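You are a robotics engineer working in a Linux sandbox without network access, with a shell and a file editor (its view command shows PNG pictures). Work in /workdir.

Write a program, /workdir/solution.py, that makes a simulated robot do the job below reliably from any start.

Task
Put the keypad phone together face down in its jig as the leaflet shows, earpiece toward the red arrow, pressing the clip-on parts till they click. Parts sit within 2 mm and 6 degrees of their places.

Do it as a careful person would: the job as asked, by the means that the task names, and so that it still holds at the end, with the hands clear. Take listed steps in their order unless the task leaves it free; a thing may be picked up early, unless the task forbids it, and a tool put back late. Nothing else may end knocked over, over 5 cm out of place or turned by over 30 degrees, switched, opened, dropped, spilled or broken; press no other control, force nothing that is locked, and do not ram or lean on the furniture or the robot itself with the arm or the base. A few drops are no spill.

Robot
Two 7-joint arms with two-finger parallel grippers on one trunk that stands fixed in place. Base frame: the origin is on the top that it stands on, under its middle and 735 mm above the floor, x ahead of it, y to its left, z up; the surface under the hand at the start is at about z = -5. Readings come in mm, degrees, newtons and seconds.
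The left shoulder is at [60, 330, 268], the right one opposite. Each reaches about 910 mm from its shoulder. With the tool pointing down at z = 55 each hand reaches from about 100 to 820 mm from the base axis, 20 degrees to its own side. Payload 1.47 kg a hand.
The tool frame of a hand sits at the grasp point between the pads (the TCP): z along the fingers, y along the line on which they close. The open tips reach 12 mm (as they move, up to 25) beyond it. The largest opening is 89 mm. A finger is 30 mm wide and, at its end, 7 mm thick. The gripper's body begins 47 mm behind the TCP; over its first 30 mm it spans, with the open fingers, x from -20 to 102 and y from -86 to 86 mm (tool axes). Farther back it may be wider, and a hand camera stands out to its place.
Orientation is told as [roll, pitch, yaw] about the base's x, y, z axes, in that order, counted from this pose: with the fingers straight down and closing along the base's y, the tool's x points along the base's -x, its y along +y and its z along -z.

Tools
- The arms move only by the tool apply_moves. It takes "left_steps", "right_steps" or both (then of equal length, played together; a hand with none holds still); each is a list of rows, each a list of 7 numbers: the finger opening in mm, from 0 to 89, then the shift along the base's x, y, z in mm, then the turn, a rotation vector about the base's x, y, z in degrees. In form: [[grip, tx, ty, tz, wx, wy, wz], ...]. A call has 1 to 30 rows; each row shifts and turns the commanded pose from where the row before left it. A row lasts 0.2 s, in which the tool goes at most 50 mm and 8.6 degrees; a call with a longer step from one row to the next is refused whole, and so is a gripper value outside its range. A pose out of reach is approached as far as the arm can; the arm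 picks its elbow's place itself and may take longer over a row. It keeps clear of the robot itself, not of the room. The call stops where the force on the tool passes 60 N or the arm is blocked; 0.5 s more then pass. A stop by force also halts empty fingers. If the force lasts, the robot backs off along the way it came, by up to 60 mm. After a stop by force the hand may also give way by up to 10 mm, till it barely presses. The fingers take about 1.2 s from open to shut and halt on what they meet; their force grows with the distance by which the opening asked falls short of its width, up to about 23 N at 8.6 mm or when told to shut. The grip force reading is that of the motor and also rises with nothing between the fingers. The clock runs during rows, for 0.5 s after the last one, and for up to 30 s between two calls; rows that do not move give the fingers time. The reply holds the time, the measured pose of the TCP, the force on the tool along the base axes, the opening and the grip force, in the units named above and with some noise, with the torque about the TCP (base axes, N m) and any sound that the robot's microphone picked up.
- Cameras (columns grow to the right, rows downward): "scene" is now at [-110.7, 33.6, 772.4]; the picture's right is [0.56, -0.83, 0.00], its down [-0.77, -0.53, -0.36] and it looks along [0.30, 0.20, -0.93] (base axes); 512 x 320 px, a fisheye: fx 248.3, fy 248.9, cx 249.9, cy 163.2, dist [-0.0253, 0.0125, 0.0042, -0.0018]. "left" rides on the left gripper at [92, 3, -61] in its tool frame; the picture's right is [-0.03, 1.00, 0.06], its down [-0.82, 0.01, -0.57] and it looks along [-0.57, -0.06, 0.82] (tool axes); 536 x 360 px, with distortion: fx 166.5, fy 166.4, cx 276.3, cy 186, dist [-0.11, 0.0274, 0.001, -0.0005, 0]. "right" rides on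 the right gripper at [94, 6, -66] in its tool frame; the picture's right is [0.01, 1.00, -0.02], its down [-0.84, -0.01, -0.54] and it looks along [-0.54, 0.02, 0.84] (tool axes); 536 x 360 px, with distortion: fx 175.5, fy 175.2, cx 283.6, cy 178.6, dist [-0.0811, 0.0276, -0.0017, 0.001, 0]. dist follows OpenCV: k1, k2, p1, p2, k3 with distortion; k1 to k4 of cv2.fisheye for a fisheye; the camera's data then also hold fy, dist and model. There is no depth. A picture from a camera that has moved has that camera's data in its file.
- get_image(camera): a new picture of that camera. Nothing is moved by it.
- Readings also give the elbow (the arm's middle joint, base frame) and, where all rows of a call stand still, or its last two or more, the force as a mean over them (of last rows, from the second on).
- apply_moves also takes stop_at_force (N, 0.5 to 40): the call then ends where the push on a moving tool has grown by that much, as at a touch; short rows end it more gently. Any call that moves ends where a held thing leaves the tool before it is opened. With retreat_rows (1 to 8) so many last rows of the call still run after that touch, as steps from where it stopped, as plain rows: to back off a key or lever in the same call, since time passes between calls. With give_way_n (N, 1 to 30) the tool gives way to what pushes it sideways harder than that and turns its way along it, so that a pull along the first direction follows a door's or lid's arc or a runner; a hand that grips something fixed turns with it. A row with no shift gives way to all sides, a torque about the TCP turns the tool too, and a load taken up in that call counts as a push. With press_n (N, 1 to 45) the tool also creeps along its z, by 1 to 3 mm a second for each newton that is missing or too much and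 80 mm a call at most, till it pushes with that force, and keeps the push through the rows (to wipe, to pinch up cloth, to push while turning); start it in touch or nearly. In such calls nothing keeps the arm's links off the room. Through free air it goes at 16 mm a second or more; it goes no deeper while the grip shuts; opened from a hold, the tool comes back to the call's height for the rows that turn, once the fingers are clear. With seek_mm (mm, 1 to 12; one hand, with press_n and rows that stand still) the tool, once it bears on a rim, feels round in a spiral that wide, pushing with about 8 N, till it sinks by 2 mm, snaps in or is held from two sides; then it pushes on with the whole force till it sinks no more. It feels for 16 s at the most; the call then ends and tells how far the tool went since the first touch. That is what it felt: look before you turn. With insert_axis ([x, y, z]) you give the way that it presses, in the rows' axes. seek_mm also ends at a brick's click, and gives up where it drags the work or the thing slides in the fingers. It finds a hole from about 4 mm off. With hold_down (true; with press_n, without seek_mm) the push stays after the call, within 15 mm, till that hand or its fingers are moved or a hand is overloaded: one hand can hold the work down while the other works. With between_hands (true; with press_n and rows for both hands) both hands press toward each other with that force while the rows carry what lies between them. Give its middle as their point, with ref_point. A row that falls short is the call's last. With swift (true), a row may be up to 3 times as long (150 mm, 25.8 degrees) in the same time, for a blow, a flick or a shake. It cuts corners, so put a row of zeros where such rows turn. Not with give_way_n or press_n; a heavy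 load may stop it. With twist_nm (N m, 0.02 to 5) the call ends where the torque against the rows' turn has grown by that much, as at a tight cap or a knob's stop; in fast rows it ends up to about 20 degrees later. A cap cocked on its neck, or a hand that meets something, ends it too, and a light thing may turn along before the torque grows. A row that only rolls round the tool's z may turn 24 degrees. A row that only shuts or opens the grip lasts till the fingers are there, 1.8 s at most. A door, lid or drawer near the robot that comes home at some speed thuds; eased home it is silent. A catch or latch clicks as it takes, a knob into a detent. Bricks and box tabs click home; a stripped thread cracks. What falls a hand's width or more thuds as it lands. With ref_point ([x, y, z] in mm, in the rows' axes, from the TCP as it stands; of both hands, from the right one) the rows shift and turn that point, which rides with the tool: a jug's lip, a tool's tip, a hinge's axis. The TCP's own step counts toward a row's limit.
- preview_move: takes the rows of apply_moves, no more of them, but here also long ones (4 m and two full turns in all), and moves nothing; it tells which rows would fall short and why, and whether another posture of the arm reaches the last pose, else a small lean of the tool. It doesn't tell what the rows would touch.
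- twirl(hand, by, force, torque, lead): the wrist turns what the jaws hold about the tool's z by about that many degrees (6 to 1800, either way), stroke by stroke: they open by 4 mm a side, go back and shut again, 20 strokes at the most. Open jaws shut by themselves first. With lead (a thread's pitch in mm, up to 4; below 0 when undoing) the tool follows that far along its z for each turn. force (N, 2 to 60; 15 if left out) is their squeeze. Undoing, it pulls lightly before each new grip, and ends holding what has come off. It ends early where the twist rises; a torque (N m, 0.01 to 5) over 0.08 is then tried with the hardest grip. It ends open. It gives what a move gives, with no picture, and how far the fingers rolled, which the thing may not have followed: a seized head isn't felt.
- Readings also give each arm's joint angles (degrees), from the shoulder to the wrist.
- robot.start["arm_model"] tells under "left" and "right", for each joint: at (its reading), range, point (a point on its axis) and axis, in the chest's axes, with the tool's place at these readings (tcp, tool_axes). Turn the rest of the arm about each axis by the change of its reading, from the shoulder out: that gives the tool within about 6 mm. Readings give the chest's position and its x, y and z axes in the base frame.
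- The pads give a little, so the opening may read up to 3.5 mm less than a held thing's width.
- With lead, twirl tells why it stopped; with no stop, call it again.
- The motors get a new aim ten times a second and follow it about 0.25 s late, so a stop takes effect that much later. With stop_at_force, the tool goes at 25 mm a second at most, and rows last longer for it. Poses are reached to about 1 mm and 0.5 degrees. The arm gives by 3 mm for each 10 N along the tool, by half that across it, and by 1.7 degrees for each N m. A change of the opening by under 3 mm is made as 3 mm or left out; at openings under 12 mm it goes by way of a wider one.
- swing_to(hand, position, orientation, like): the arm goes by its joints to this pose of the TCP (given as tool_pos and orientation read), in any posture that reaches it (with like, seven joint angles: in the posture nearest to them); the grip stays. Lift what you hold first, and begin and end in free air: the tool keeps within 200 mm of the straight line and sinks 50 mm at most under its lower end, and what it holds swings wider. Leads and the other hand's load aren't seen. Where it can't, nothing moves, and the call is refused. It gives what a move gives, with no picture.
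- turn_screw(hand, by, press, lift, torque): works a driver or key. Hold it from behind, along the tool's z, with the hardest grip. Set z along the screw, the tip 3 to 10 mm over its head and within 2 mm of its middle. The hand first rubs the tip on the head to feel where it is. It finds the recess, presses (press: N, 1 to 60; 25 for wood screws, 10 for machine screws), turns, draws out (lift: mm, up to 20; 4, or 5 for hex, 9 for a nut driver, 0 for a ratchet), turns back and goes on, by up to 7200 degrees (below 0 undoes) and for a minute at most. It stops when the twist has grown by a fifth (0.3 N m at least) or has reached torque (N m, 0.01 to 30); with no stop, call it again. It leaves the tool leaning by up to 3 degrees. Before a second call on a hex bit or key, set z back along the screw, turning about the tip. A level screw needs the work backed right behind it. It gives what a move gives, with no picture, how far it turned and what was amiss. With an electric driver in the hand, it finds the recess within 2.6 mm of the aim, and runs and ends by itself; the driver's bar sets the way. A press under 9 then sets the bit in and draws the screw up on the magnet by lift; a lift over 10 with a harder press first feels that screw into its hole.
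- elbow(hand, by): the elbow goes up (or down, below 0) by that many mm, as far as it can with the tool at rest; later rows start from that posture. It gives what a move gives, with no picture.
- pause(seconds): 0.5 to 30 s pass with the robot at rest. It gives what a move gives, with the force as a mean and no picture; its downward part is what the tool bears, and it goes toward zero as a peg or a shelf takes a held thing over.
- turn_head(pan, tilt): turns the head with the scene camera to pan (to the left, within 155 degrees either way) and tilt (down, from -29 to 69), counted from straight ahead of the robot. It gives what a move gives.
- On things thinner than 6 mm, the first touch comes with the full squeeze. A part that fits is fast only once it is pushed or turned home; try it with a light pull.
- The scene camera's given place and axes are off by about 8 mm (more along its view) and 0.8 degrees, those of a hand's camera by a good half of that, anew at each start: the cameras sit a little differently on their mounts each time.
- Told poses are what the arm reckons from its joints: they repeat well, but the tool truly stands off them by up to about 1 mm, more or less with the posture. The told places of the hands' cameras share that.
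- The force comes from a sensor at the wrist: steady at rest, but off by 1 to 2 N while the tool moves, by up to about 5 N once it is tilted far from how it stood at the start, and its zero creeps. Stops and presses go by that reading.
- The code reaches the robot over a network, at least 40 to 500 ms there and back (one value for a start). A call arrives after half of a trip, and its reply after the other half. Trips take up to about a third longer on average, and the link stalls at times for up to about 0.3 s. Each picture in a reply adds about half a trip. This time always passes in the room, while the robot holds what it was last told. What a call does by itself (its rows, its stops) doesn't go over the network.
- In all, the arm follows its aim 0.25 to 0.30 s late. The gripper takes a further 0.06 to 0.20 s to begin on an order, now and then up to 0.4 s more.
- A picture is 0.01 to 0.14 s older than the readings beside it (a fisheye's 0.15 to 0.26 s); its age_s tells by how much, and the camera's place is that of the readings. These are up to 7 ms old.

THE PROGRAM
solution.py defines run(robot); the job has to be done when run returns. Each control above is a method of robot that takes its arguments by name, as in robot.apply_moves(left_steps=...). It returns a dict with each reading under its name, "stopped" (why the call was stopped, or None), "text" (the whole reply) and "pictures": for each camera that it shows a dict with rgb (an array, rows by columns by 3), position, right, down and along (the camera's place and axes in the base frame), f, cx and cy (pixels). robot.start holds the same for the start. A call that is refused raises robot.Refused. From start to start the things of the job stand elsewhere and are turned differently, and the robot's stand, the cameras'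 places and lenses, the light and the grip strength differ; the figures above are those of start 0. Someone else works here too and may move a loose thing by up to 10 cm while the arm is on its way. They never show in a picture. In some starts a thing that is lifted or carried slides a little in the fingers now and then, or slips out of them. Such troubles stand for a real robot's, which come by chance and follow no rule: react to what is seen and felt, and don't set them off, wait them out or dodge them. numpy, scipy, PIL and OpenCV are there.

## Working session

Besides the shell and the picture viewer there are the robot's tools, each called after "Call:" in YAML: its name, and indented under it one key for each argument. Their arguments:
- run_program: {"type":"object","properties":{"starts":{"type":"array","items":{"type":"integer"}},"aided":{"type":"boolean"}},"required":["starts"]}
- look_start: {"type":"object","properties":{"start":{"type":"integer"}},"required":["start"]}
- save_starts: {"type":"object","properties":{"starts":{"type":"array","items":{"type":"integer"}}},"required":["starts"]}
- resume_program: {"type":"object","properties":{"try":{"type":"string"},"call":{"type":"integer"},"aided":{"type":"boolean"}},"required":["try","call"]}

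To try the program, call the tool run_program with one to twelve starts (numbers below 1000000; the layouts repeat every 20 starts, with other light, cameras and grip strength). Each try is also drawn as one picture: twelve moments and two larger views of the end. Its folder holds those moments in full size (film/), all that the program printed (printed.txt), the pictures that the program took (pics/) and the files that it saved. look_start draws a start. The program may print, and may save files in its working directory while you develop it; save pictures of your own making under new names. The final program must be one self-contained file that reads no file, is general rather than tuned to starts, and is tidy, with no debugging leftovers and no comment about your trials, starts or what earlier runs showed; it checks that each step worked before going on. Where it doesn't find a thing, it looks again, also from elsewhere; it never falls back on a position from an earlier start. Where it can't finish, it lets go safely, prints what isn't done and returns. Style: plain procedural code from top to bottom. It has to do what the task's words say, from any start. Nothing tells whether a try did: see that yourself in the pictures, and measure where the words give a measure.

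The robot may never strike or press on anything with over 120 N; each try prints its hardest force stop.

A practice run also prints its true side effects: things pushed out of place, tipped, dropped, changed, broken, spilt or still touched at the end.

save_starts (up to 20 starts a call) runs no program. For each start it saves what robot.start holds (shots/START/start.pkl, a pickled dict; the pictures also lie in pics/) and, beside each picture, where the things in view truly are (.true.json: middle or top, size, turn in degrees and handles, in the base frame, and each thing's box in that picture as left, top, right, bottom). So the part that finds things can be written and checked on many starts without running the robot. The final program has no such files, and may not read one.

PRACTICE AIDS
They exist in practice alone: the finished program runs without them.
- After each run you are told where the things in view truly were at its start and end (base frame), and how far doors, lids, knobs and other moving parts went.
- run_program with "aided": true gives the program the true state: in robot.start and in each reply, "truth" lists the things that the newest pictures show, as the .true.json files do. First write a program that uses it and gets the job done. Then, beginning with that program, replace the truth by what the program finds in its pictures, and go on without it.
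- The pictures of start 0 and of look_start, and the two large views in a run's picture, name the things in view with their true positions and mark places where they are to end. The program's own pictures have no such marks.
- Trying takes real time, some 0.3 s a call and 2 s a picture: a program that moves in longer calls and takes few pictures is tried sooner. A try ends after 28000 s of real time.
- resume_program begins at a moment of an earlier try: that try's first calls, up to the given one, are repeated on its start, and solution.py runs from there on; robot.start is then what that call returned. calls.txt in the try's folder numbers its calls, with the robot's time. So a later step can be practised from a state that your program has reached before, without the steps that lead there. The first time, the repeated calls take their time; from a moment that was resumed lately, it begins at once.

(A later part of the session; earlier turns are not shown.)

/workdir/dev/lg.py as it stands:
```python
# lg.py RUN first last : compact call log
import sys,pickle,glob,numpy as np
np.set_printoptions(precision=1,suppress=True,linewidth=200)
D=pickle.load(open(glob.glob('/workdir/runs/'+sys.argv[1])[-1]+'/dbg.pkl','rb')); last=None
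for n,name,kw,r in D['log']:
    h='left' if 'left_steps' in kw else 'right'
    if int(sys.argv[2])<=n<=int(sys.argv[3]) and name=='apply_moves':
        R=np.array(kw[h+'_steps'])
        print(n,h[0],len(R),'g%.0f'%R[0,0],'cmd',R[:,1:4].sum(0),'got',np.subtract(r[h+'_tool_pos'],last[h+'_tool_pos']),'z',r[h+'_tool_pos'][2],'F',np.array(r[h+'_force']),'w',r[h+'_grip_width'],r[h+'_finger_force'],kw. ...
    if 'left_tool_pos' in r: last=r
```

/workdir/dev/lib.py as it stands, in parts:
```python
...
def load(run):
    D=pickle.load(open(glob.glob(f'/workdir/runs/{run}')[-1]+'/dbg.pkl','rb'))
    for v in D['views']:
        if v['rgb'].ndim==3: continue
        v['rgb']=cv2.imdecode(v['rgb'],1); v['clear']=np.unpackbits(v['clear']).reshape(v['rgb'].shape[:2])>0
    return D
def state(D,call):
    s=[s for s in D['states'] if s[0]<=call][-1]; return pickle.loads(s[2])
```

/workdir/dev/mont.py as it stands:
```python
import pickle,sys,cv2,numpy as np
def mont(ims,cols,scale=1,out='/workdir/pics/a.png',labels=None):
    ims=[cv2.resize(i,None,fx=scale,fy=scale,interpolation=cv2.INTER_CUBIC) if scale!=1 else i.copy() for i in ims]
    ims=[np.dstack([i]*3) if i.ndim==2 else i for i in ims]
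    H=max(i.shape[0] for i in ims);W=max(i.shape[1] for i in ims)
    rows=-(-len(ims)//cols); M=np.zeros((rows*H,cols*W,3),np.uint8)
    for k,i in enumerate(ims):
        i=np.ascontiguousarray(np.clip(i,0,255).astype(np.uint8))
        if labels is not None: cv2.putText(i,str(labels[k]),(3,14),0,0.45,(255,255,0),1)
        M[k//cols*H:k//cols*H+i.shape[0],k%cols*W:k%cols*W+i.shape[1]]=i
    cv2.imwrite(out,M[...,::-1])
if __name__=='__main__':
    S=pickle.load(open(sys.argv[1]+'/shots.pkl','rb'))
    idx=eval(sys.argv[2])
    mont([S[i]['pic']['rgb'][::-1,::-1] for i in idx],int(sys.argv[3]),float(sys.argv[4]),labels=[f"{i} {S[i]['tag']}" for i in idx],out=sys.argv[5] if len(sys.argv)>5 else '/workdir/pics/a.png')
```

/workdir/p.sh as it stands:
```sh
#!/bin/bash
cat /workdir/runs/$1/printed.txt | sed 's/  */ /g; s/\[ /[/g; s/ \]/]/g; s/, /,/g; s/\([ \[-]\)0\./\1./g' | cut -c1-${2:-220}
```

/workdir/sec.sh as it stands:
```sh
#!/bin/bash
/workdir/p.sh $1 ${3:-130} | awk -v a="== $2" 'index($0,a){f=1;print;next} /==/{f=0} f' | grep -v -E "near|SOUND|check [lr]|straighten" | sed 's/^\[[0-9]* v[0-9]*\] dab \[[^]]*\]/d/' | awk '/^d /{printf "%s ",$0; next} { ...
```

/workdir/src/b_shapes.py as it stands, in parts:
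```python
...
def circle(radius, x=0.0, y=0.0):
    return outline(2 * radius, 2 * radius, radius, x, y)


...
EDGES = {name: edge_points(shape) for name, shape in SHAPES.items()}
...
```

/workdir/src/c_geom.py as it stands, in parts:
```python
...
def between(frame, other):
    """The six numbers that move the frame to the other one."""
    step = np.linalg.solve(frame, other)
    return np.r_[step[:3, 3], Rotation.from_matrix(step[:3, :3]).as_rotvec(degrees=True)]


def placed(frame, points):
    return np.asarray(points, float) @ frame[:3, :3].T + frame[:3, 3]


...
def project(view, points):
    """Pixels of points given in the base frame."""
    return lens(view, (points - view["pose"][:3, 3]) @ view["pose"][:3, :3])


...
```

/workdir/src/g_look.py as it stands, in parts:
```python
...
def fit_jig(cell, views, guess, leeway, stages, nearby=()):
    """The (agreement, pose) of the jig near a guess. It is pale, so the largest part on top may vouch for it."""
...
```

Call:
run_program:
  starts: [601,613,614,608,610,612,615,619]

```text
start 601: the program ran to its end; ended at 1326 s after 785 calls; force stops 0; side effects: none; picture: runs/063_start601/film.png
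truly, at the start (base frame, mm): front shell middle [281.0, 60.0, 16.0], turned 97.0 degrees; display middle [220.0, 140.0, 14.0], turned -81.0 degrees; keypad middle [297.0, 161.0, 14.0], turned -80.0 degrees; round menu key middle [216.0, 225.0, 14.0], turned -85.0 degrees; green call key middle [270.0, 230.0, 14.0], turned -85.0 degrees; red call key middle [325.0, 235.0, 14.0], turned -85.0 degrees; earpiece middle [359.0, 169.0, 13.0], turned 76.0 degrees; green circuit board middle [290.0, -151.0, 13.0], turned -95.0 degrees; camera middle [411.0, -135.0, 14.0], turned 96.0 degrees; ringer speaker middle [426.0, -202.0, 13.0], turned -80.0 degrees; rear frame middle [287.0, -246.0, 17.0], turned 91.0 degrees; small battery middle [437.0, -296.0, 14.0], turned -149.0 degrees; orange back cover middle [292.0, -329.0, 15.0], turned 91.0 degrees; keypad phone leaflet middle [587.0, 9.0, 122.0], turned -84.0 degrees; phone jig middle [321.0, -41.0, 12.0], turned -85.0 degrees; keypad phone parts board middle [326.0, -41.0, 6.0], turned -85.0 degrees
truly, at the end (base frame, mm): front shell middle [321.0, -41.0, 24.0], turned -85.0 degrees; green circuit board middle [321.0, -40.0, 28.0], turned -85.0 degrees; camera middle [366.0, -36.0, 32.0], turned 95.0 degrees; ringer speaker middle [279.0, -44.0, 31.0], turned -85.0 degrees; rear frame middle [321.0, -41.0, 30.0], turned -85.0 degrees; small battery middle [323.0, -40.0, 35.0], turned -85.0 degrees; orange back cover middle [321.0, -41.0, 36.0], turned -85.0 degrees
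                                                                                                                                                                                                                                                                                                                                                                                                                                                                                                                                                                                                                                                                                                                                                                                                                                                                                                                                                                                                                                                                                                                                                                                                                                                                                                                                                                                                                                                                                                                                                                                                                                                                                                                                                                                                                                                                                                                                                                                                                                                                                                                                                                                                                                                                                                                                                                                                                                                                                                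                                                                         real 2000 cpu 88 views 115

start 613: the program ran to its end; ended at 1044 s after 686 calls; force stops 0; side effects: none; picture: runs/063_start613/film.png
truly, at the start (base frame, mm): front shell middle [298.0, 65.0, 12.0], turned -93.0 degrees; display middle [238.0, 163.0, 10.0], turned -92.0 degrees; keypad middle [313.0, 169.0, 10.0], turned -81.0 degrees; round menu key middle [233.0, 234.0, 10.0], turned -86.0 degrees; green call key middle [288.0, 238.0, 10.0], turned -86.0 degrees; red call key middle [343.0, 242.0, 10.0], turned -86.0 degrees; earpiece middle [378.0, 174.0, 9.0], turned -86.0 degrees; green circuit board middle [305.0, -148.0, 8.0], turned 86.0 degrees; camera middle [423.0, -137.0, 9.0], turned 108.0 degrees; ringer speaker middle [440.0, -201.0, 9.0], turned -49.0 degrees; rear frame middle [319.0, -232.0, 13.0], turned 95.0 degrees; small battery middle [441.0, -287.0, 9.0], turned 33.0 degrees; orange back cover middle [324.0, -328.0, 11.0], turned -91.0 degrees; keypad phone leaflet middle [607.0, -34.0, 118.0], turned -88.0 degrees; phone jig middle [333.0, -34.0, 8.0], turned -86.0 degrees; keypad phone parts board middle [338.0, -34.0, 2.0], turned -86.0 degrees
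truly, at the end (base frame, mm): front shell middle [334.0, -34.0, 20.0], turned -86.0 degrees; green circuit board middle [335.0, -34.0, 24.0], turned -86.0 degrees; ringer speaker middle [293.0, -37.0, 27.0], turned -85.0 degrees; rear frame middle [334.0, -34.0, 25.0], turned -86.0 degrees; small battery middle [336.0, -34.0, 30.0], turned -86.0 degrees; orange back cover middle [334.0, -34.0, 31.0], turned -86.0 degrees
                                                                                                                                                                                                                                                                                                                                                                                                                                                                                                                                                                                                                                                                                                                                                                                                                                                                                                                                                                                                                                                                                                                                                                                                                                                                                                                                                                                                                                                                                                                                                                                                                                                                                                                                                                                                                                                                                                                                                                                                                                                 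                                                                                                                                                                                                                                                                                                                                                                                                                                                                                                                        real 1772 cpu 75 views 105

start 614: the program ran to its end; ended at 1425 s after 809 calls; force stops 0; side effects: none; picture: runs/063_start614/film.png
truly, at the start (base frame, mm): front shell middle [252.0, 137.0, 18.0], turned 104.0 degrees; display middle [198.0, 229.0, 16.0], turned -91.0 degrees; keypad middle [273.0, 230.0, 16.0], turned -85.0 degrees; round menu key middle [198.0, 300.0, 16.0], turned -90.0 degrees; green call key middle [253.0, 301.0, 16.0], turned -90.0 degrees; red call key middle [308.0, 301.0, 16.0], turned -90.0 degrees; earpiece middle [337.0, 231.0, 15.0], turned 101.0 degrees; green circuit board middle [239.0, -92.0, 14.0], turned 101.0 degrees; camera middle [364.0, -77.0, 15.0], turned -80.0 degrees; ringer speaker middle [370.0, -149.0, 15.0], turned -82.0 degrees; rear frame middle [256.0, -173.0, 18.0], turned 94.0 degrees; small battery middle [369.0, -237.0, 15.0], turned 161.0 degrees; orange back cover middle [241.0, -263.0, 16.0], turned 90.0 degrees; keypad phone leaflet middle [554.0, 27.0, 126.0], turned -90.0 degrees; phone jig middle [279.0, 26.0, 13.0], turned -90.0 degrees; keypad phone parts board middle [284.0, 26.0, 7.0], turned -90.0 degrees
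truly, at the end (base frame, mm): front shell middle [279.0, 25.0, 26.0], turned -90.0 degrees; rear frame middle [279.0, 25.0, 31.0], turned -89.0 degrees; orange back cover middle [279.0, 25.0, 37.0], turned -89.0 degrees
                                                                                                                                                                                                                                                                                                                                                                                                                                                                                                                                                                                                                                                                                                                                                                                                                                                                                                                                                                                                                                                                                                                                                                                                                                                                                                                                                                                                                                                                                                                                                                                                                                                                                                                                                                                                                                                                                                                                                                                                                                                                                                                                                                                                                                                              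                                                                                                                                                                                                                                                                                                           real 2170 cpu 77 views 120

start 608: the program ran to its end; ended at 1297 s after 810 calls; force stops 0; side effects: none; picture: runs/063_start608/film.png
truly, at the start (base frame, mm): front shell middle [248.0, 98.0, 19.0], turned -100.0 degrees; display middle [219.0, 202.0, 17.0], turned 75.0 degrees; keypad middle [288.0, 197.0, 17.0], turned -87.0 degrees; round menu key middle [215.0, 270.0, 17.0], turned -92.0 degrees; green call key middle [270.0, 269.0, 17.0], turned -92.0 degrees; red call key middle [325.0, 267.0, 17.0], turned -92.0 degrees; earpiece middle [353.0, 195.0, 16.0], turned -92.0 degrees; green circuit board middle [242.0, -121.0, 16.0], turned -86.0 degrees; camera middle [364.0, -116.0, 17.0], turned -64.0 degrees; ringer speaker middle [372.0, -182.0, 16.0], turned -63.0 degrees; rear frame middle [255.0, -211.0, 20.0], turned -95.0 degrees; small battery middle [366.0, -274.0, 17.0], turned -162.0 degrees; orange back cover middle [238.0, -294.0, 18.0], turned 88.0 degrees; keypad phone leaflet middle [557.0, -12.0, 126.0], turned -93.0 degrees; phone jig middle [287.0, -7.0, 15.0], turned -92.0 degrees; keypad phone parts board middle [292.0, -7.0, 9.0], turned -92.0 degrees
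truly, at the end (base frame, mm): front shell middle [288.0, -6.0, 27.0], turned -92.0 degrees; rear frame middle [288.0, -6.0, 33.0], turned -92.0 degrees; orange back cover middle [288.0, -6.0, 39.0], turned -92.0 degrees
                                                                                                                                                                                                                                                                                                                                                                                                                                                                                                                                                                                                                                                                                                                                                                                                                                                                                                                                                                                                                                                                                                                                                                                                                                                                                                                                                                                                                                                                                                                                                                                                                                                                                                                                                                                                                                                                                                                                                                                                                                                                                                                                                                                                                                                              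                                                                                                                                                                                                                                                                                                           real 1877 cpu 99 views 116

start 610: the program ran to its end; ended at 1774 s after 1010 calls; force stops 0; side effects: none; picture: runs/063_start610/film.png
truly, at the start (base frame, mm): front shell middle [291.0, 84.0, 20.0], turned -113.0 degrees; display middle [269.0, 167.0, 18.0], turned -100.0 degrees; keypad middle [344.0, 161.0, 18.0], turned -89.0 degrees; round menu key middle [274.0, 238.0, 18.0], turned -94.0 degrees; green call key middle [329.0, 234.0, 18.0], turned -94.0 degrees; red call key middle [384.0, 230.0, 18.0], turned -94.0 degrees; earpiece middle [406.0, 157.0, 17.0], turned -106.0 degrees; green circuit board middle [291.0, -152.0, 16.0], turned -78.0 degrees; camera middle [404.0, -155.0, 17.0], turned 87.0 degrees; ringer speaker middle [411.0, -227.0, 17.0], turned -69.0 degrees; rear frame middle [254.0, -238.0, 21.0], turned 93.0 degrees; small battery middle [399.0, -308.0, 17.0], turned 179.0 degrees; orange back cover middle [254.0, -323.0, 19.0], turned 79.0 degrees; keypad phone leaflet middle [593.0, -118.0, 122.0], turned -94.0 degrees; phone jig middle [333.0, -42.0, 16.0], turned -94.0 degrees; keypad phone parts board middle [338.0, -43.0, 10.0], turned -94.0 degrees
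truly, at the end (base frame, mm): front shell middle [339.0, -44.0, 28.0], turned -94.0 degrees; rear frame middle [339.0, -44.0, 34.0], turned -94.0 degrees; orange back cover middle [339.0, -44.0, 40.0], turned -94.0 degrees; label feeder middle [299.0, 748.0, 34.0], turned -64.0 degrees
                                                                                                                                                                                                                                                                                                                                                                                                                                                                                                                                                                                                                                                                                                                                                                                                                                                                                                                                                                                                                                                                                                                                                                                                                                                                                                                                                                                                                                                                                                                                                                                                                                                                                                                                                                                                                                                                                                                                                                                                                                                                                                                                                                                           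                                                                                                                                                                                                                                                                                                                                                                             real 2689 cpu 138 views 152

start 612: the program ran to its end; ended at 1044 s after 696 calls; force stops 0; side effects: none; picture: runs/063_start612/film.png
truly, at the start (base frame, mm): front shell middle [346.0, 91.0, 19.0], turned 95.0 degrees; display middle [295.0, 196.0, 17.0], turned -102.0 degrees; keypad middle [370.0, 189.0, 17.0], turned -91.0 degrees; round menu key middle [303.0, 267.0, 17.0], turned -96.0 degrees; green call key middle [357.0, 261.0, 17.0], turned -96.0 degrees; red call key middle [412.0, 256.0, 17.0], turned -96.0 degrees; earpiece middle [434.0, 180.0, 16.0], turned -112.0 degrees; green circuit board middle [301.0, -123.0, 15.0], turned 69.0 degrees; camera middle [425.0, -128.0, 16.0], turned -117.0 degrees; ringer speaker middle [430.0, -202.0, 16.0], turned 57.0 degrees; rear frame middle [304.0, -214.0, 19.0], turned 68.0 degrees; small battery middle [423.0, -284.0, 16.0], turned 169.0 degrees; orange back cover middle [286.0, -297.0, 17.0], turned 80.0 degrees; phone jig middle [354.0, -15.0, 14.0], turned -96.0 degrees; keypad phone parts board middle [359.0, -15.0, 8.0], turned -96.0 degrees; keypad phone leaflet middle [627.0, -73.0, 128.0], turned -96.0 degrees
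truly, at the end (base frame, mm): front shell middle [355.0, -15.0, 27.0], turned -96.0 degrees; display middle [383.0, -18.0, 25.0], turned -96.0 degrees; keypad middle [322.0, -11.0, 25.0], turned -96.0 degrees; round menu key middle [351.0, -14.0, 25.0], turned -92.0 degrees; green call key middle [349.0, -32.0, 25.0], turned -96.0 degrees; red call key middle [353.0, 3.0, 25.0], turned -96.0 degrees; earpiece middle [409.0, -20.0, 26.0], turned 84.0 degrees; green circuit board middle [355.0, -15.0, 31.0], turned -96.0 degrees; camera middle [400.0, -19.0, 34.0], turned -97.0 degrees; ringer speaker middle [313.0, -10.0, 34.0], turned 85.0 degrees; rear frame middle [355.0, -15.0, 32.0], turned -96.0 degrees; small battery middle [357.0, -15.0, 37.0], turned -96.0 degrees; orange back cover middle [355.0, -15.0, 38.0], turned -96.0 degrees; label feeder middle [305.0, 741.0, 34.0], turned -98.0 degrees
                                                                                                                                                                                                                                                                                                                                                                                                                                                                                                                                                                                                                                                                                                                                                                                                                                                                                                                                                                                                                                                                                                                                                                                                                                                                                                                                                                                                                                                                                                                                      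                                                                                                                                                                                                                                                                                                                                                                                                                                                                                                                                                                                                                                                                                                                                                                                                                                                                                                                                                                                                                                   real 1686 cpu 76 views 104

start 615: the program ran to its end; ended at 1274 s after 689 calls; force stops 0; side effects: none; picture: runs/063_start615/film.png
truly, at the start (base frame, mm): front shell middle [301.0, 85.0, 16.0], turned -67.0 degrees; display middle [242.0, 170.0, 14.0], turned -94.0 degrees; keypad middle [317.0, 173.0, 14.0], turned -83.0 degrees; green call key middle [294.0, 244.0, 14.0], turned -88.0 degrees; red call key middle [349.0, 246.0, 14.0], turned -88.0 degrees; earpiece middle [384.0, 171.0, 13.0], turned -73.0 degrees; green circuit board middle [297.0, -145.0, 12.0], turned -89.0 degrees; camera middle [414.0, -132.0, 14.0], turned -88.0 degrees; ringer speaker middle [430.0, -203.0, 13.0], turned 115.0 degrees; rear frame middle [298.0, -232.0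, 17.0], turned 85.0 degrees; small battery middle [428.0, -286.0, 14.0], turned -18.0 degrees; orange back cover middle [286.0, -318.0, 15.0], turned -89.0 degrees; keypad phone leaflet middle [603.0, -19.0, 117.0], turned -88.0 degrees; phone jig middle [330.0, -30.0, 12.0], turned -88.0 degrees; keypad phone parts board middle [335.0, -30.0, 6.0], turned -88.0 degrees
truly, at the end (base frame, mm): front shell middle [330.0, -30.0, 24.0], turned -88.0 degrees; camera middle [376.0, -28.0, 32.0], turned -88.0 degrees; rear frame middle [330.0, -30.0, 30.0], turned -88.0 degrees; orange back cover middle [330.0, -30.0, 36.0], turned -88.0 degrees
                                                                                                                                                                                                                                                                                                                                                                                                                                                                                                                                                                                                                                                                                                                                                                                                                                                                                                                                                                                                                                                                                                                                                                                                                                                                                                                                                                                                                                                                                                                                                                                                                                                                                                                                                                                                           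                                                                                                                                                                                                                                                                                                                                                                                                                                                                                                                                                                                                                                                                                                                                                              real 1832 cpu 75 views 103

start 619: the program ran to its end; ended at 1079 s after 720 calls; force stops 0; side effects: none; picture: runs/063_start619/film.png
truly, at the start (base frame, mm): front shell middle [329.0, 85.0, 17.0], turned 100.0 degrees; display middle [275.0, 181.0, 15.0], turned 174.0 degrees; keypad middle [338.0, 181.0, 15.0], turned -79.0 degrees; round menu key middle [256.0, 244.0, 15.0], turned -84.0 degrees; green call key middle [311.0, 250.0, 15.0], turned -84.0 degrees; red call key middle [366.0, 256.0, 15.0], turned -84.0 degrees; earpiece middle [400.0, 187.0, 14.0], turned 99.0 degrees; green circuit board middle [340.0, -142.0, 13.0], turned 94.0 degrees; camera middle [456.0, -115.0, 14.0], turned -96.0 degrees; ringer speaker middle [475.0, -183.0, 14.0], turned 86.0 degrees; rear frame middle [348.0, -224.0, 18.0], turned 96.0 degrees; small battery middle [485.0, -276.0, 14.0], turned -10.0 degrees; orange back cover middle [364.0, -315.0, 15.0], turned 94.0 degrees; phone jig middle [366.0, -21.0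, 13.0], turned -84.0 degrees; keypad phone parts board middle [371.0, -20.0, 7.0], turned -84.0 degrees; keypad phone leaflet middle [647.0, 1.0, 126.0], turned -84.0 degrees
truly, at the end (base frame, mm): front shell middle [366.0, -21.0, 25.0], turned -84.0 degrees; green circuit board middle [366.0, -21.0, 29.0], turned -84.0 degrees; ringer speaker middle [324.0, -26.0, 32.0], turned 96.0 degrees; rear frame middle [366.0, -21.0, 30.0], turned -84.0 degrees; small battery middle [368.0, -21.0, 35.0], turned -84.0 degrees; orange back cover middle [366.0, -21.0, 36.0], turned -84.0 degrees
                                                                                                                                                                                                                                                                                                                                                                                                                                                                                                                                                                                                                                                                                                                                                                                                                                                                                                                                                                                                                                                                                                                                                                                                                                                                                                                                                                                                                                                                                                                                                                                                                                                                                                                                                                                                                                                                  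                                                                                                                                                                                                                                                                                                                                                                                                                                                                                                                                                                                                                                                                                                       real 1718 cpu 74 views 106
```

```bash
cd /workdir && cat q.sh; ./q.sh '063*'; grep -c 'heard: snap' runs/063*/printed.txt; grep -H -E 'put together|Not put' runs/063*/printed.txt; grep -H -E 'clings|rub|SLID' runs/063*/printed.txt | cut -c1-200
```

```text
#!/bin/bash
for d in /workdir/runs/$1; do s=$(basename $d); echo "--- $s dabs $(grep -c dab $d/printed.txt) grips $(grep -c ' grip' $d/printed.txt) snaps $(grep -c SOUND $d/printed.txt)"; /workdir/p.sh $s ${2:-150} | grep -v -E "near |check (left|right)|sits|SOUND heard: snap$|locate|grip|sight|dab|pat|press|==|straighten|calib|per view| cal |survey front s.*red cal|real | seat .* \.[56]"; done
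--- 063_start601 dabs 26 grips 13 snaps 5
[18 v0] find_jig .91 [320.8 -41.8 4.8 -84.2 .3]
[62 v11] find_jig .95 [319.5 -40.3 3.3 -84.3 .6]
[453 v72] push earpiece left [13. 15.] cost 100
[495 v80] square up -11 [.1 . .2 -. -. -.1] [.3 .1 -.5]
The phone is put together.
--- 063_start608 dabs 23 grips 15 snaps 5
[17 v0] find_jig .93 [289.2 -1.7 14. -91.4 .3]
[58 v11] find_jig .92 [285.7 -11.5 21.2 -91.7 .3]
green call key: the green call key lies crosswise
circuit board: stopped in row 5 (right hand): the held thing left the tool; the commanded pose is now the measured one
The phone is put together.
--- 063_start610 dabs 47 grips 18 snaps 5
[17 v0] find_jig .86 [333.2 -47.2 16.8 -94.5 .8]
[55 v11] find_jig .95 [334.4 -53.1 16.4 -94.7 .5]
[392 v66] square up 16 [. .2 -.1 .2 .1 -.2] [.3 .4 -.5]
[596 v98] survey camera .90,
[596 v98] unclear camera
[612 v104] lay out camera right cost 23 width 12 depth 3.6 tilt 10
[617 v104] blocked 7.8
[617 v104] lay out camera right cost 37 width 12 depth 3.0 tilt 11
[622 v104] blocked 5.4
[622 v104] lay out camera right cost 46 width 12 depth 4.9 tilt 10
[630 v104] set down camera [-163. 100.] pitch 165 cost (30,0)
[676 v113] lay out camera left cost 12 width 12 depth 3.4 tilt 10
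[686 v113] set down camera [-223. 100.] pitch 162 cost (14,0)
camera: the fingers didn't close on the camera
The phone is put together.
--- 063_start612 dabs 20 grips 14 snaps 5
[15 v0] find_jig .92 [358.6 -17.4 13.7 -95.7 .4]
[56 v11] find_jig .95 [356.4 -10.5 13.5 -96.3 .2]
front shell: stopped in row 20 (left hand): the held thing left the tool; the commanded pose is now the measured one
[410 v70] square up -15 [-.3 . -. -.1 -. .1] [.4 -.8 .3]
circuit board: stopped in row 3 (right hand): the held thing left the tool; the commanded pose is now the measured one
[450 v76] seat earpiece .0 gap 5
[450 v76] seat display .0 gap 6
[450 v76] seat keypad .0 gap 6
[450 v76] seat round menu key .0 gap 6
[450 v76] seat green call key .0 gap 6
[450 v76] seat red call key .0 gap 6
The phone is put together.
--- 063_start613 dabs 23 grips 13 snaps 5
[17 v0] find_jig .75 [334. -32.4 12.4 -85.9 .1]
[55 v11] find_jig .9 [331.5 -33.1 9.9 -84.9 .1]
[406 v70] square up -8 [-.5 -.1 .1 -.2 .1 .1] [-.3 .3 1.]
The phone is put together.
--- 063_start614 dabs 24 grips 15 snaps 5
[11 v0] find_jig .83 [274.8 20. 12.4 -89.4 .5]
[53 v11] find_jig .82 [276. 18.6 18. -89.8 .3]
green call key: the fingers didn't close on the green call key
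[475 v77] square up 11 [.6 .6 . -.1 -.2 .1] [-.1 .2 -.1]
battery: stopped in row 12 (right hand): the held thing left the tool; the commanded pose is now the measured one
The phone is put together.
--- 063_start615 dabs 23 grips 13 snaps 5
[17 v0] find_jig .93 [326.8 -29.6 6.9 -87.4 .2]
[55 v11] find_jig .93 [326.1 -30.8 11.9 -88.2 .6]
The phone is put together.
--- 063_start619 dabs 20 grips 14 snaps 5
[18 v0] find_jig .92 [364.9 -13.7 14. -83.6 .2]
[56 v11] find_jig .95 [366.9 -18.5 5.6 -83.5 .3]
green call key: the green call key lies crosswise
The phone is put together.
runs/063_start601/printed.txt:5
runs/063_start608/printed.txt:5
runs/063_start610/printed.txt:5
runs/063_start612/printed.txt:5
runs/063_start613/printed.txt:5
runs/063_start614/printed.txt:5
runs/063_start615/printed.txt:5
runs/063_start619/printed.txt:5
runs/063_start601/printed.txt:The phone is put together.
runs/063_start608/printed.txt:The phone is put together.
runs/063_start610/printed.txt:The phone is put together.
runs/063_start612/printed.txt:The phone is put together.
runs/063_start613/printed.txt:The phone is put together.
runs/063_start614/printed.txt:The phone is put together.
runs/063_start615/printed.txt:The phone is put together.
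runs/063_start619/printed.txt:The phone is put together.
```

```bash
cd /workdir && ./sec.sh 063_start601 earpiece | cut -c1-140; ./sec.sh 063_start610 camera | cut -c1-140 | grep -v near; grep -E 'jig 0\.[0-9]+ \[' runs/063_start610/printed.txt | awk '{s=$0; sub(/.*jig 0\.[0-9]+ \[/,"",s); split(s,a," "); if (a[1]*a[1]+a[2]*a[2]>1) print}' | cut -c1-160
```

```text
[403 v64] == earpiece
[426 v68] locate earpiece left .9 [358.4 168.9 13.9 75.2 1.6] foot 7.96 
[436 v68] grip left 15.9 [.3 -.4 .] 1.0
[442 v69] sight jig .81 [-.4 .1 . -.1] held [-.1 -.2 -. .1 -. .] [.75 .79] 
d [.1 .4 .7 -.1] 3.0 [453 v72] locate earpiece left .93 [375.6 -35.2 25.9 -85.7 18.4] foot 20.37 jig .88 [-.1 .1 -.2 .1]
[453 v72] sits? [-.11 1.1 2.16 18.27 -1.72 -1.1]
[453 v72] push earpiece left [13. 15.] cost 100
[473 v76] locate earpiece left .92 [375.1 -35.1 25.5 -86. 4.4] foot 19.68 jig .88 [-.1 -.2 . .1]
[477 v78] locate earpiece left .91 [374.7 -35.2 25.9 -86. 2.2] foot 19.92 jig .88 [. -. .2 .1]
[477 v78] sits? [-.28 -.54 1.72 -. . -1.24]
[481 v78] pat [. -.8 -.4]
[520 v82] == camera
[545 v86] locate camera right .79 [398.1 -156.3 9.6 167.4 5.2] foot 5.72 -1.0 
[596 v98] survey camera .90,
[596 v98] unclear camera
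[606 v102] locate camera right .77 [398.2 -156.5 9.7 77.5 5.4] foot 5.82 -1.0 
[612 v104] locate camera right .79 [398. -156.6 9.5 79.7 4.9] foot 5.66 -1.0 
[612 v104] lay out camera right cost 23 width 12 depth 3.6 tilt 10
[617 v104] blocked 7.8
[617 v104] lay out camera right cost 37 width 12 depth 3.0 tilt 11
[622 v104] blocked 5.4
[622 v104] lay out camera right cost 46 width 12 depth 4.9 tilt 10
[630 v104] grip right 12.0 [.3 -.1 -.2] 1.0
[630 v104] set down camera [-163. 100.] pitch 165 cost (30,0)
[654 v109] locate camera right .98 [459.8 160.9 9. 30.2 9.7] foot 4.85 -1.0 
[676 v113] locate camera left .99 [460. 161.5 9.2 -60.7 8.1] foot 5.26 -1.0 
[676 v113] lay out camera left cost 12 width 12 depth 3.4 tilt 10
[686 v113] grip left 12.0 [.4 -.2 .1] 2.0
[686 v113] set down camera [-223. 100.] pitch 162 cost (14,0)
[718 v118] locate camera right .94 [447.8 156.6 10.3 -6.5 4.3] foot .33 
[724 v118] grip right .0 [-.3 -.1 2.4] 3.0
camera: the fingers didn't close on the camera
[741 v123] locate camera right .95 [447.9 151.5 10. -95. 4.8] foot .14 
[753 v123] grip right 12.0 [.1 -.2 -.3] 1.0
[757 v124] sight jig .86 [. .3 -.5 .1] held [.2 . . -. . -.] [.93 .93] 
d [.1 .7 1.6 .4] 1.5 d [-.2 -.2 1.7 .4] 1.5 [770 v127] locate camera right .93 [383.6 -46.7 37.2 -91.2 1.1] foot 27.52 jig .86 [-.3 -.2 .3 .
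[770 v127] sits? [.04 -.04 1.52 -. . 2.81]
[773 v127] pat [-.1 -.3 1.5]
[777 v127] press 4 [-2.3 -2.9 9.7]
[779 v127] pat [-.4 .3 .6]
[17 v0] find_jig 0.86 [333.2 -47.2  16.8 -94.5   0.8]
[55 v11] find_jig 0.95 [334.4 -53.1  16.4 -94.7   0.5]
[443 v71] locate circuit board right 0.87 [335.6 -43.9  36.3 -95.2   0.6] foot 28.0  jig 0.68 [ 0.5  3.4 -0.2  0.6]
[462 v74] locate circuit board right 0.88 [338.1 -44.3  32.9 -94.6   0.3] foot 24.22  jig 0.92 [0.2 1.5 0.2 0.1]
```

```bash
cd /workdir && ./sec.sh 063_start610 'circuit board' | cut -c1-700; ./sec.sh 063_start610 'ringer speaker' | cut -c1-300; python3 dev/lg.py 063_start610 405 440 100 | cut -c1-120
```

```text
[363 v62] == circuit board
[387 v66] locate circuit board right .81 [290.3 -151.8 17. -78.5 .4] foot 8.71 
[387 v66] seat green call key .69 gap 58
[392 v66] square up 16 [. .2 -.1 .2 .1 -.2] [.3 .4 -.5]
[400 v68] locate circuit board right .86 [280.9 -150. 17.3 -101. .7] foot 8.95 
[408 v68] grip right 50.1 [.2 .1 -.2] .0
[412 v69] sight jig .59 [.5 -.1 .1 -.2] held [.1 -.3 .1 -.2 -.2 -.1] [.8 .79] 
d [-.5 -.2 3.3 -.2] .0 d [.2 -.1 3.5 -.2] .0 d [.6 -.1 3.3 .3] .0 d [-.5 .1 3.7 -.2] .0 d [.4 .4 3.4 .3] .0 d [-.3 -.9 3.1 .3] .0 d [-.8 .9 3.8 .3] .0 d [.9 -.7 3.5 -.2] .0 d [-.8 -.3 3.5 -.2] .0 d [-.1 .7 3.5 -.2] .0 d [.9 .4 3.4 .3] .0 d [-1.4 .3 3.3 -.2] .0 [443 v71] locate circuit board right .87 [335.6 -43.9 36.3 -95.2 .6] foot 28.0 jig .68 [.5 3.4 -.2 .6]
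[443 v71] sits? [-.43 -1.57 4.1 . . -.96]
[450 v71] grip right 50.1 [-.1 .6 .2] 1.0
[452 v72] sight jig .79 [-. .8 .2 -.] held [-. -.1 -.1 .2 .1 -.] [.75 .71] 
d [. -.3 .5 -.1] 1.2 [462 v74] locate circuit board right .88 [338.1 -44.3 32.9 -94.6 .3] foot 24.22 jig .92 [.2 1.5 .2 .1]
[462 v74] sits? [-.24 -1.24 -. . . -.39]
[466 v74] pat [-.7 . -.4]
[467 v74] == ringer speaker
[487 v78] locate ringer speaker left .98 [417.7 -227.9 18. -67.2 2.] foot 8.44 
[499 v78] grip left 30.0 [-.2 -.2 .5] 2.0
[503 v79] sight jig .75 [. -.2 . -.1] held [.2 .6 .1 . -. .] [.87 .86] 
d [-.2 .3 2.6 -.1] 1.5 d [.1 .2 .9 -.1] 1.5 [516 v82] locate ringer speaker left .95 [296.5 -40.8 37. -94.4 .5] foot 27.44 jig .83 [-.4 -.2 -. .4]
[516 v82] sits? [.02 -.13 .64 -. . -.59]
[519 v82] pat [.1 -.3 .2]
405 r 2 g55 cmd [0.2 0.  3.1] got [-0.3  0.   2.6] z 37.5 F [ 0.6  0.8 -0.7] w 54.9 0.1  
406 r 2 g55 cmd [ 0.  0. -3.] got [ 0.7 -0.1 -2.5] z 35.0 F [ 0.7  0.6 -0.8] w 54.9 0.1 4 
407 r 1 g39 cmd [0. 0. 0.] got [0.1 0.2 0.1] z 35.1 F [ 0.5  0.7 -0.5] w 50.1 25.7  
408 r 2 g39 cmd [0. 0. 0.] got [-0.1 -0.1  0. ] z 35.1 F [ 0.2  0.4 -0.2] w 50.1 26.0  
409 r 5 g39 cmd [ 0.  0. 19.] got [ 0.2 -0.3 19.5] z 54.6 F [ 0.4  0.7 -1. ] w 50.1 26.2 6 
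410 r 11 g39 cmd [ 53.  107.    9.3] got [ 52.9 107.5   8.7] z 63.3 F [ 0.1  0.7 -1. ] w 50.1 26.3  
411 r 3 g39 cmd [ 0.  -0.  -6.8] got [-0.1 -0.2 -7.4] z 55.9 F [ 0.4  0.4 -0.1] w 50.1 26.3 4 
413 r 2 g39 cmd [ 0.2 -0.6  1. ] got [0.3 0.2 2.4] z 58.3 F [ 0.2  0.8 -0.7] w 50.1 26.1  
414 r 15 g39 cmd [ 0.   0.  -8.6] got [ 0.5 -0.8 -4.1] z 54.2 F [ 0.3  0.7 -0.2] w 50.1 25.8 2.5 stopped in row 9 (right
415 r 2 g39 cmd [-0.4 -0.   2.7] got [ 0.  -0.3  2. ] z 56.2 F [ 0.1  0.6 -0.8] w 50.1 26.3  
416 r 14 g39 cmd [ 0.  0. -8.] got [-0.7  0.3 -1.8] z 54.4 F [ 0.3  0.4 -0.5] w 50.1 26.1 2.5 stopped in row 7 (right ha
417 r 2 g39 cmd [ 0.2 -0.5  2.5] got [-0.4 -0.1  2. ] z 56.4 F [ 0.3  0.3 -1.4] w 50.1 25.5  
418 r 14 g39 cmd [ 0.  0. -8.] got [ 0.   0.1 -2.2] z 54.2 F [0.3 0.5 0. ] w 50.1 25.9 2.5 stopped in row 6 (right hand)
419 r 2 g39 cmd [ 0.4 -0.2  2.7] got [ 1.  -0.4  2.4] z 56.6 F [ 0.3  0.4 -0.8] w 50.1 26.2  
420 r 14 g39 cmd [ 0.  0. -8.] got [ 0.1  0.1 -2. ] z 54.6 F [ 0.2  0.6 -0.3] w 50.1 26.0 2.5 stopped in row 5 (right ha
421 r 2 g39 cmd [-0.4 -0.2  2.3] got [-1.2 -0.6  2. ] z 56.6 F [ 0.2  0.6 -1.1] w 50.1 25.6  
422 r 14 g39 cmd [ 0.  0. -8.] got [ 0.3  0.4 -2.3] z 54.3 F [ 0.4  0.4 -0.2] w 50.1 25.5 2.5 stopped in row 7 (right ha
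423 r 2 g39 cmd [0.3 1.1 2.6] got [0.6 1.3 2.2] z 56.5 F [ 0.4  0.6 -1. ] w 50.1 25.7  
424 r 14 g39 cmd [ 0.  0. -8.] got [ 0.2  0.  -2.5] z 54.0 F [ 0.5  0.7 -0.2] w 50.1 26.0 2.5 stopped in row 7 (right ha
425 r 2 g39 cmd [ 0.1 -1.4  2.9] got [ 0.1 -1.2  2.9] z 56.9 F [ 0.4  0.3 -0.7] w 50.1 26.7  
426 r 14 g39 cmd [ 0.  0. -8.] got [ 0.2 -0.7 -2.2] z 54.7 F [0.2 0.2 0. ] w 50.1 26.2 2.5 stopped in row 7 (right hand)
427 r 2 g39 cmd [-0.9  1.4  2.2] got [-1.7  1.6  2.3] z 57.0 F [ 0.5  0.7 -0.8] w 50.1 25.7  
428 r 14 g39 cmd [ 0.  0. -8.] got [ 0.2  0.1 -2.6] z 54.4 F [ 0.6  0.4 -0.5] w 50.1 26.2 2.5 stopped in row 7 (right ha
429 r 2 g39 cmd [ 1.8 -0.7  2.5] got [ 1.7 -0.9  2.7] z 57.1 F [ 0.2  0.3 -0.8] w 50.1 26.4  
430 r 14 g39 cmd [ 0.  0. -8.] got [-0.1  0.4 -2.7] z 54.4 F [ 0.4  0.7 -0.4] w 50.1 25.6 2.5 stopped in row 7 (right ha
431 r 2 g39 cmd [-1.  -0.7  2.5] got [-0.5 -1.6  2.6] z 57.0 F [ 0.4  0.5 -0.7] w 50.1 26.0  
432 r 14 g39 cmd [ 0.  0. -8.] got [-0.2  0.7 -2.6] z 54.4 F [ 0.6  0.5 -0.6] w 50.1 25.5 2.5 stopped in row 7 (right ha
433 r 2 g39 cmd [-1.3  0.4  2.5] got [-1.   0.2  2.3] z 56.7 F [ 0.5  0.6 -1.2] w 50.1 25.6  
434 r 14 g39 cmd [ 0.  0. -8.] got [ 0.   0.2 -2.4] z 54.3 F [ 0.5  0.5 -0.4] w 50.1 25.4 2.5 stopped in row 7 (right ha
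435 r 2 g39 cmd [2.4 0.  2.6] got [ 2.6 -0.3  2.8] z 57.1 F [ 0.5  0.5 -1. ] w 50.1 26.7  
436 r 14 g39 cmd [ 0.  0. -8.] got [-0.3  0.2 -2.9] z 54.2 F [ 0.4  0.2 -0.2] w 50.1 25.4 2.5 stopped in row 9 (right ha
437 r 1 g56 cmd [0. 0. 0.] got [0.1 0.1 0. ] z 54.2 F [ 0.3  0.4 -0.7] w 56.0 0.1  
438 r 3 g56 cmd [ 0.   0.  11.6] got [-0.2 -0.5 11.6] z 65.8 F [ 0.3  0.4 -0.6] w 56.0 0.0  
439 r 1 g89 cmd [ 0.   0.  10.4] got [-0.7  0.  10.4] z 76.2 F [ 0.5  0.2 -0.7] w 88.8 0.1  
440 r 4 g89 cmd [-39.9   3.4   1.5] got [-39.4   3.9   1.5] z 77.7 F [ 0.2  0.3 -0.7] w 88.8 0.1  
```

```bash
cd /workdir && python3 dev/lg.py 063_start610 378 404 200 | cut -c1-200; grep -E 'check|survey|locate (rear|batt|back)' runs/063_start610/printed.txt | cut -c1-250
```

```text
378 r 5 g89 cmd [-26.1  92.2 -67.3] got [-26.   92.6 -67.3] z 78.6 F [ 0.6  0.6 -0.5] w 88.8 0.1  
380 r 3 g89 cmd [27.2 -2.   0. ] got [27.3 -2.9  0. ] z 78.6 F [ 0.1  0.4 -0.4] w 88.8 0.1  
382 r 6 g89 cmd [ -83.3 -117.5  -12. ] got [ -83.6 -117.1  -12.9] z 65.7 F [ 0.3  0.7 -0.4] w 88.8 0.2  
383 r 2 g89 cmd [ 0.   0.  -2.1] got [ 0.4 -0.9 -1.4] z 64.3 F [ 0.2  0.7 -0.6] w 88.8 0.0  
385 r 4 g89 cmd [39.1  8.3  2.1] got [39.1  8.8  1.6] z 65.9 F [ 0.6  0.7 -0.7] w 88.8 0.0  
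386 r 2 g89 cmd [ 0.   0.  -2.1] got [ 0.2 -0.3 -1.5] z 64.4 F [ 0.5  0.5 -0.5] w 88.8 0.1  
388 r 1 g62 cmd [ 0.   0.  10.4] got [-0.3  0.   9.8] z 74.2 F [ 0.2  0.8 -0.6] w 61.9 0.0  
389 r 4 g62 cmd [-0.  -0.2  0. ] got [ 0.  -0.1 -0.2] z 74.0 F [ 0.5  0.7 -0.9] w 61.9 0.0  
390 r 5 g62 cmd [  0.    0.  -26.8] got [  0.2  -0.1 -26.5] z 47.5 F [ 0.6  0.6 -0.3] w 61.9 0.1  
391 r 6 g62 cmd [  0.   0. -14.] got [  0.3   0.2 -13.2] z 34.3 F [ 0.2  0.6 -0.4] w 61.9 0.1 4 
392 r 14 g62 cmd [-0.1  0.2 -0.1] got [-0.3  0.4 -0.3] z 34.0 F [ 0.3  0.4 -0.5] w 61.9 0.1 4 
393 r 3 g62 cmd [ 0.  0. 14.] got [ 0.1 -0.1 14.2] z 48.2 F [ 0.4  0.6 -0.8] w 61.9 0.1  
394 r 3 g89 cmd [ 0.   0.  26.9] got [-0.9 -0.1 27.1] z 75.3 F [ 0.2  0.5 -0.6] w 88.8 0.1  
395 r 4 g89 cmd [-39.8   3.3   0. ] got [-39.1   2.9   0.2] z 75.5 F [ 0.   0.3 -0.6] w 88.8 0.0  
396 r 3 g89 cmd [  0.    0.  -10.4] got [ -0.2   0.9 -11.2] z 64.3 F [ 0.3  0.5 -0.6] w 88.8 0.1  
398 r 4 g89 cmd [39.9 -3.2  2.1] got [40.1 -3.9  2.2] z 66.5 F [ 0.   0.8 -0.7] w 88.8 0.1  
399 r 2 g89 cmd [ 0.   0.  -2.1] got [-0.2 -0.1 -2.1] z 64.4 F [ 0.3  0.9 -0.4] w 88.8 0.1  
401 r 1 g55 cmd [ 0.   0.  11.8] got [-0.5  0.5 11.8] z 76.2 F [ 0.5  0.4 -0.6] w 54.9 0.0  
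402 r 3 g55 cmd [-9.4  1.8  0. ] got [-8.8  1.9  0. ] z 76.2 F [ 0.2  0.6 -0.9] w 54.9 0.0  
403 r 5 g55 cmd [  0.    0.  -27.4] got [ -0.4   0.  -27.8] z 48.4 F [ 0.4  0.7 -0.5] w 54.9 0.1  
404 r 6 g55 cmd [  0.   -0.  -13.6] got [  0.   -0.1 -13.5] z 34.9 F [ 0.4  0.8 -1. ] w 54.9 0.0 4 
[90 v21] survey front s 0.91, red cal 0.93, green c 0.96, round m 0.91, keypad 0.91, display 0.92, earpiec 0.89, circuit 0.95, ringer  0.96, camera 0.96, rear fr 0.90, battery 0.98, back co 0.94,
[98 v23] check left jig 0.94 [-0.2  0.   0.3  0.1]
[381 v64] check right jig 0.94 [ 0.4 -0.4 -0.  -0.4]
[480 v76] check left jig 0.86 [-0.3  0.7  0.3  0.3]
[539 v84] check right jig 0.92 [ 0.4 -0.7  0.1 -0.7]
[596 v98] survey camera 0.90,
[600 v100] check right jig 0.91 [-0.1  0.1 -0.  -0. ]
[649 v107] check right jig 0.87 [0.2 0.3 0.3 0.1]
[669 v111] check left jig 0.86 [-0.4  0.2  0.1  0.3]
[711 v116] check right jig 0.87 [ 0.4 -0.3 -0.3 -0.3]
[734 v121] check right jig 0.88 [ 0.1  0.1 -0.1 -0.1]
[793 v129] check left jig 0.86 [-0.3  0.4 -0.1  0.2]
[800 v131] locate rear frame left 0.82 [ 260.7 -239.9   22.9   93.     6.4] foot 9.49  
[845 v134] locate rear frame left 0.97 [335.6 -43.1  36.7 -93.3   2.5] foot 23.87  jig 0.77 [ 0.1 -0.1 -0.3 -0.2]
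[861 v137] locate rear frame left 0.96 [338.7 -43.6  35.4 -93.7   0.1] foot 22.42  jig 0.76 [ 0.2 -0.1  0.1 -0.2]
[889 v139] check right jig 0.87 [ 0.6 -0.  -0.2 -0.3]
[896 v141] locate battery right 0.96 [ 405.7 -308.4   17.6  179.8    0.9] foot 8.0  
[914 v144] locate battery right 0.87 [341.7 -44.4  40.6 -94.3   0.5] foot 31.03  jig 0.86 [-0.2  0.7 -0.1 -0.2]
[938 v146] check left jig 0.80 [0.3 0.2 0.8 0.4]
[945 v148] locate back cover left 0.85 [ 263.1 -325.1   19.7   79.4    0.7] foot 8.45  
[981 v151] locate back cover left 0.9 [339.  -43.3  41.2 -93.7   0.2] foot 31.04  jig 0.76 [-0.  -0.1  0.  -0.1]
```

```bash
cd /workdir && cat > /tmp/t4.py <<'E'
exec(open('/workdir/dev/lib.py').read())
D=load('063_start610'); c=state(D,363)
ims=[]
for i in (63,65,66,67,68,69):
    v=D['views'][i]; im=np.clip(v['rgb']*1.3,0,255).astype(np.uint8).copy()
    for n,F in c['places'].items():
        if n in('jig','camera','ringer speaker','rear frame','battery'):
            for p in project(v,placed(F,EDGES[n]))[::3]: cv2.circle(im,tuple(np.round(p).astype(int)),0,(255,0,0),-1)
    ims.append(im)
cv2.imwrite('/workdir/pics/a.png',np.vstack([np.hstack(ims[:3]),np.hstack(ims[3:])])[...,::-1])
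E
python3 /tmp/t4.py
```

```text
(no output)
```

View /workdir/pics/a.png

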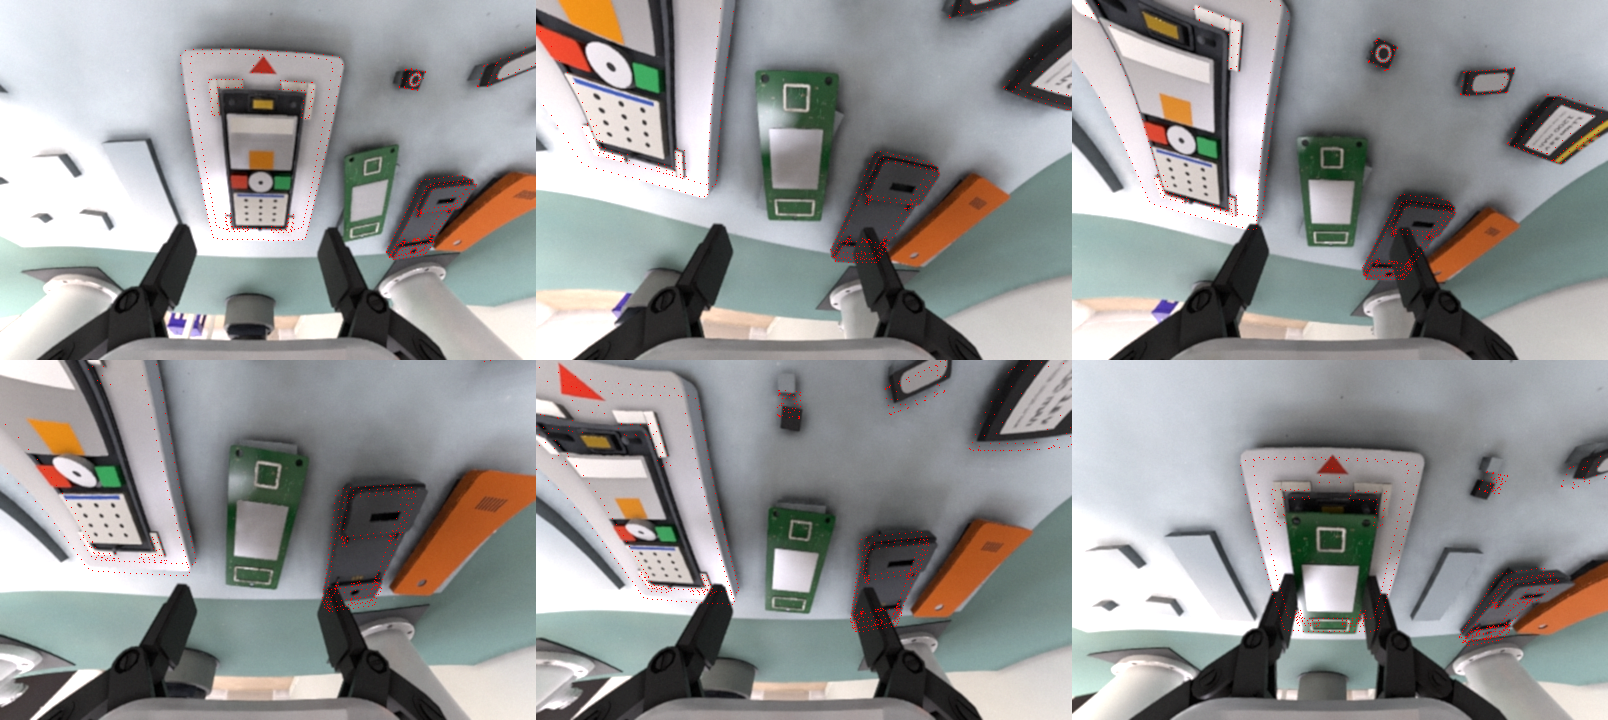

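```bash
cd /workdir && cat > /tmp/t5.py <<'E'
exec(open('/workdir/dev/lib.py').read())
for f in sorted(glob.glob('/workdir/runs/063*')+glob.glob('/workdir/runs/050*')+glob.glob('/workdir/runs/049*')):
    D=load(f.split('/')[-1]); out=[]
    for i,v in enumerate(D['views']):
        if not v['tag'].endswith('sight') or 'scene' not in v or 'last' in v: continue
        c=state(D,v['call']); S=v['scene']; J=S[0][1]
        a=fit_jig(c,[v],J,(.1,.1,.3,.001,.001,.1),(1,),S[-1:])
        if a[0]<0.74:
            b=fit_jig(c,[v],J,(4,4,.3,.001,.001,2),(4,3,2,2,1,1),S[-1:])
            out.append(f"{S[-1][0][:6]} {a[0]:.2f} {b[0]:.2f} {between(J,b[1])[[0,1,5]].round(1)}")
    print(f[-3:],*out,sep=' | ',flush=True)
E
python3 /tmp/t5.py
```

```text
402
406
407
411
416 | ringer 0.66 0.65 [ 0.  -0.1  0. ] | rear f 0.53 0.55 [-0.1  0.3  0.1] | back c 0.62 0.62 [ 0.  -0.   0.1]
418
500
501 | front  0.71 0.70 [-0.3  0.1  0.2] | earpie 0.71 0.71 [-0.1 -0.1 -0. ] | circui 0.65 0.85 [-2.4 -0.1 -0. ] | ringer 0.64 0.66 [ 0.1 -1.   0. ] | camera 0.69 0.69 [0.  0.1 0.1]
503 | back c 0.70 0.70 [-0.   0.1  0. ]
504
505
509
513
514 | back c 0.73 0.73 [-0.1  0.   0.1]
601
608
610 | circui 0.59 0.90 [0.8 6.  0.8] | rear f 0.73 0.73 [-0.2 -0.1  0.2] | back c 0.73 0.73 [-0.1 -0.1  0.2]
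612
613 | earpie 0.71 0.71 [ 0.  -0.1 -0.1] | circui 0.70 0.71 [ 0.  -0.   0.2] | ringer 0.73 0.74 [ 0.  -0.  -0.1] | rear f 0.50 0.53 [-0.6 -0.   0.1] | back c 0.70 0.70 [0.1 0.  0.1]
614 | earpie 0.73 0.73 [-0.   0.  -0.1] | ringer 0.61 0.70 [ 0.3 -1.5  0.2] | camera 0.65 0.65 [-0.  0. -0.] | batter 0.72 0.72 [-0.  -0.1  0.1] | back c 0.52 0.48 [2.1 0.  0.2]
615
619
```

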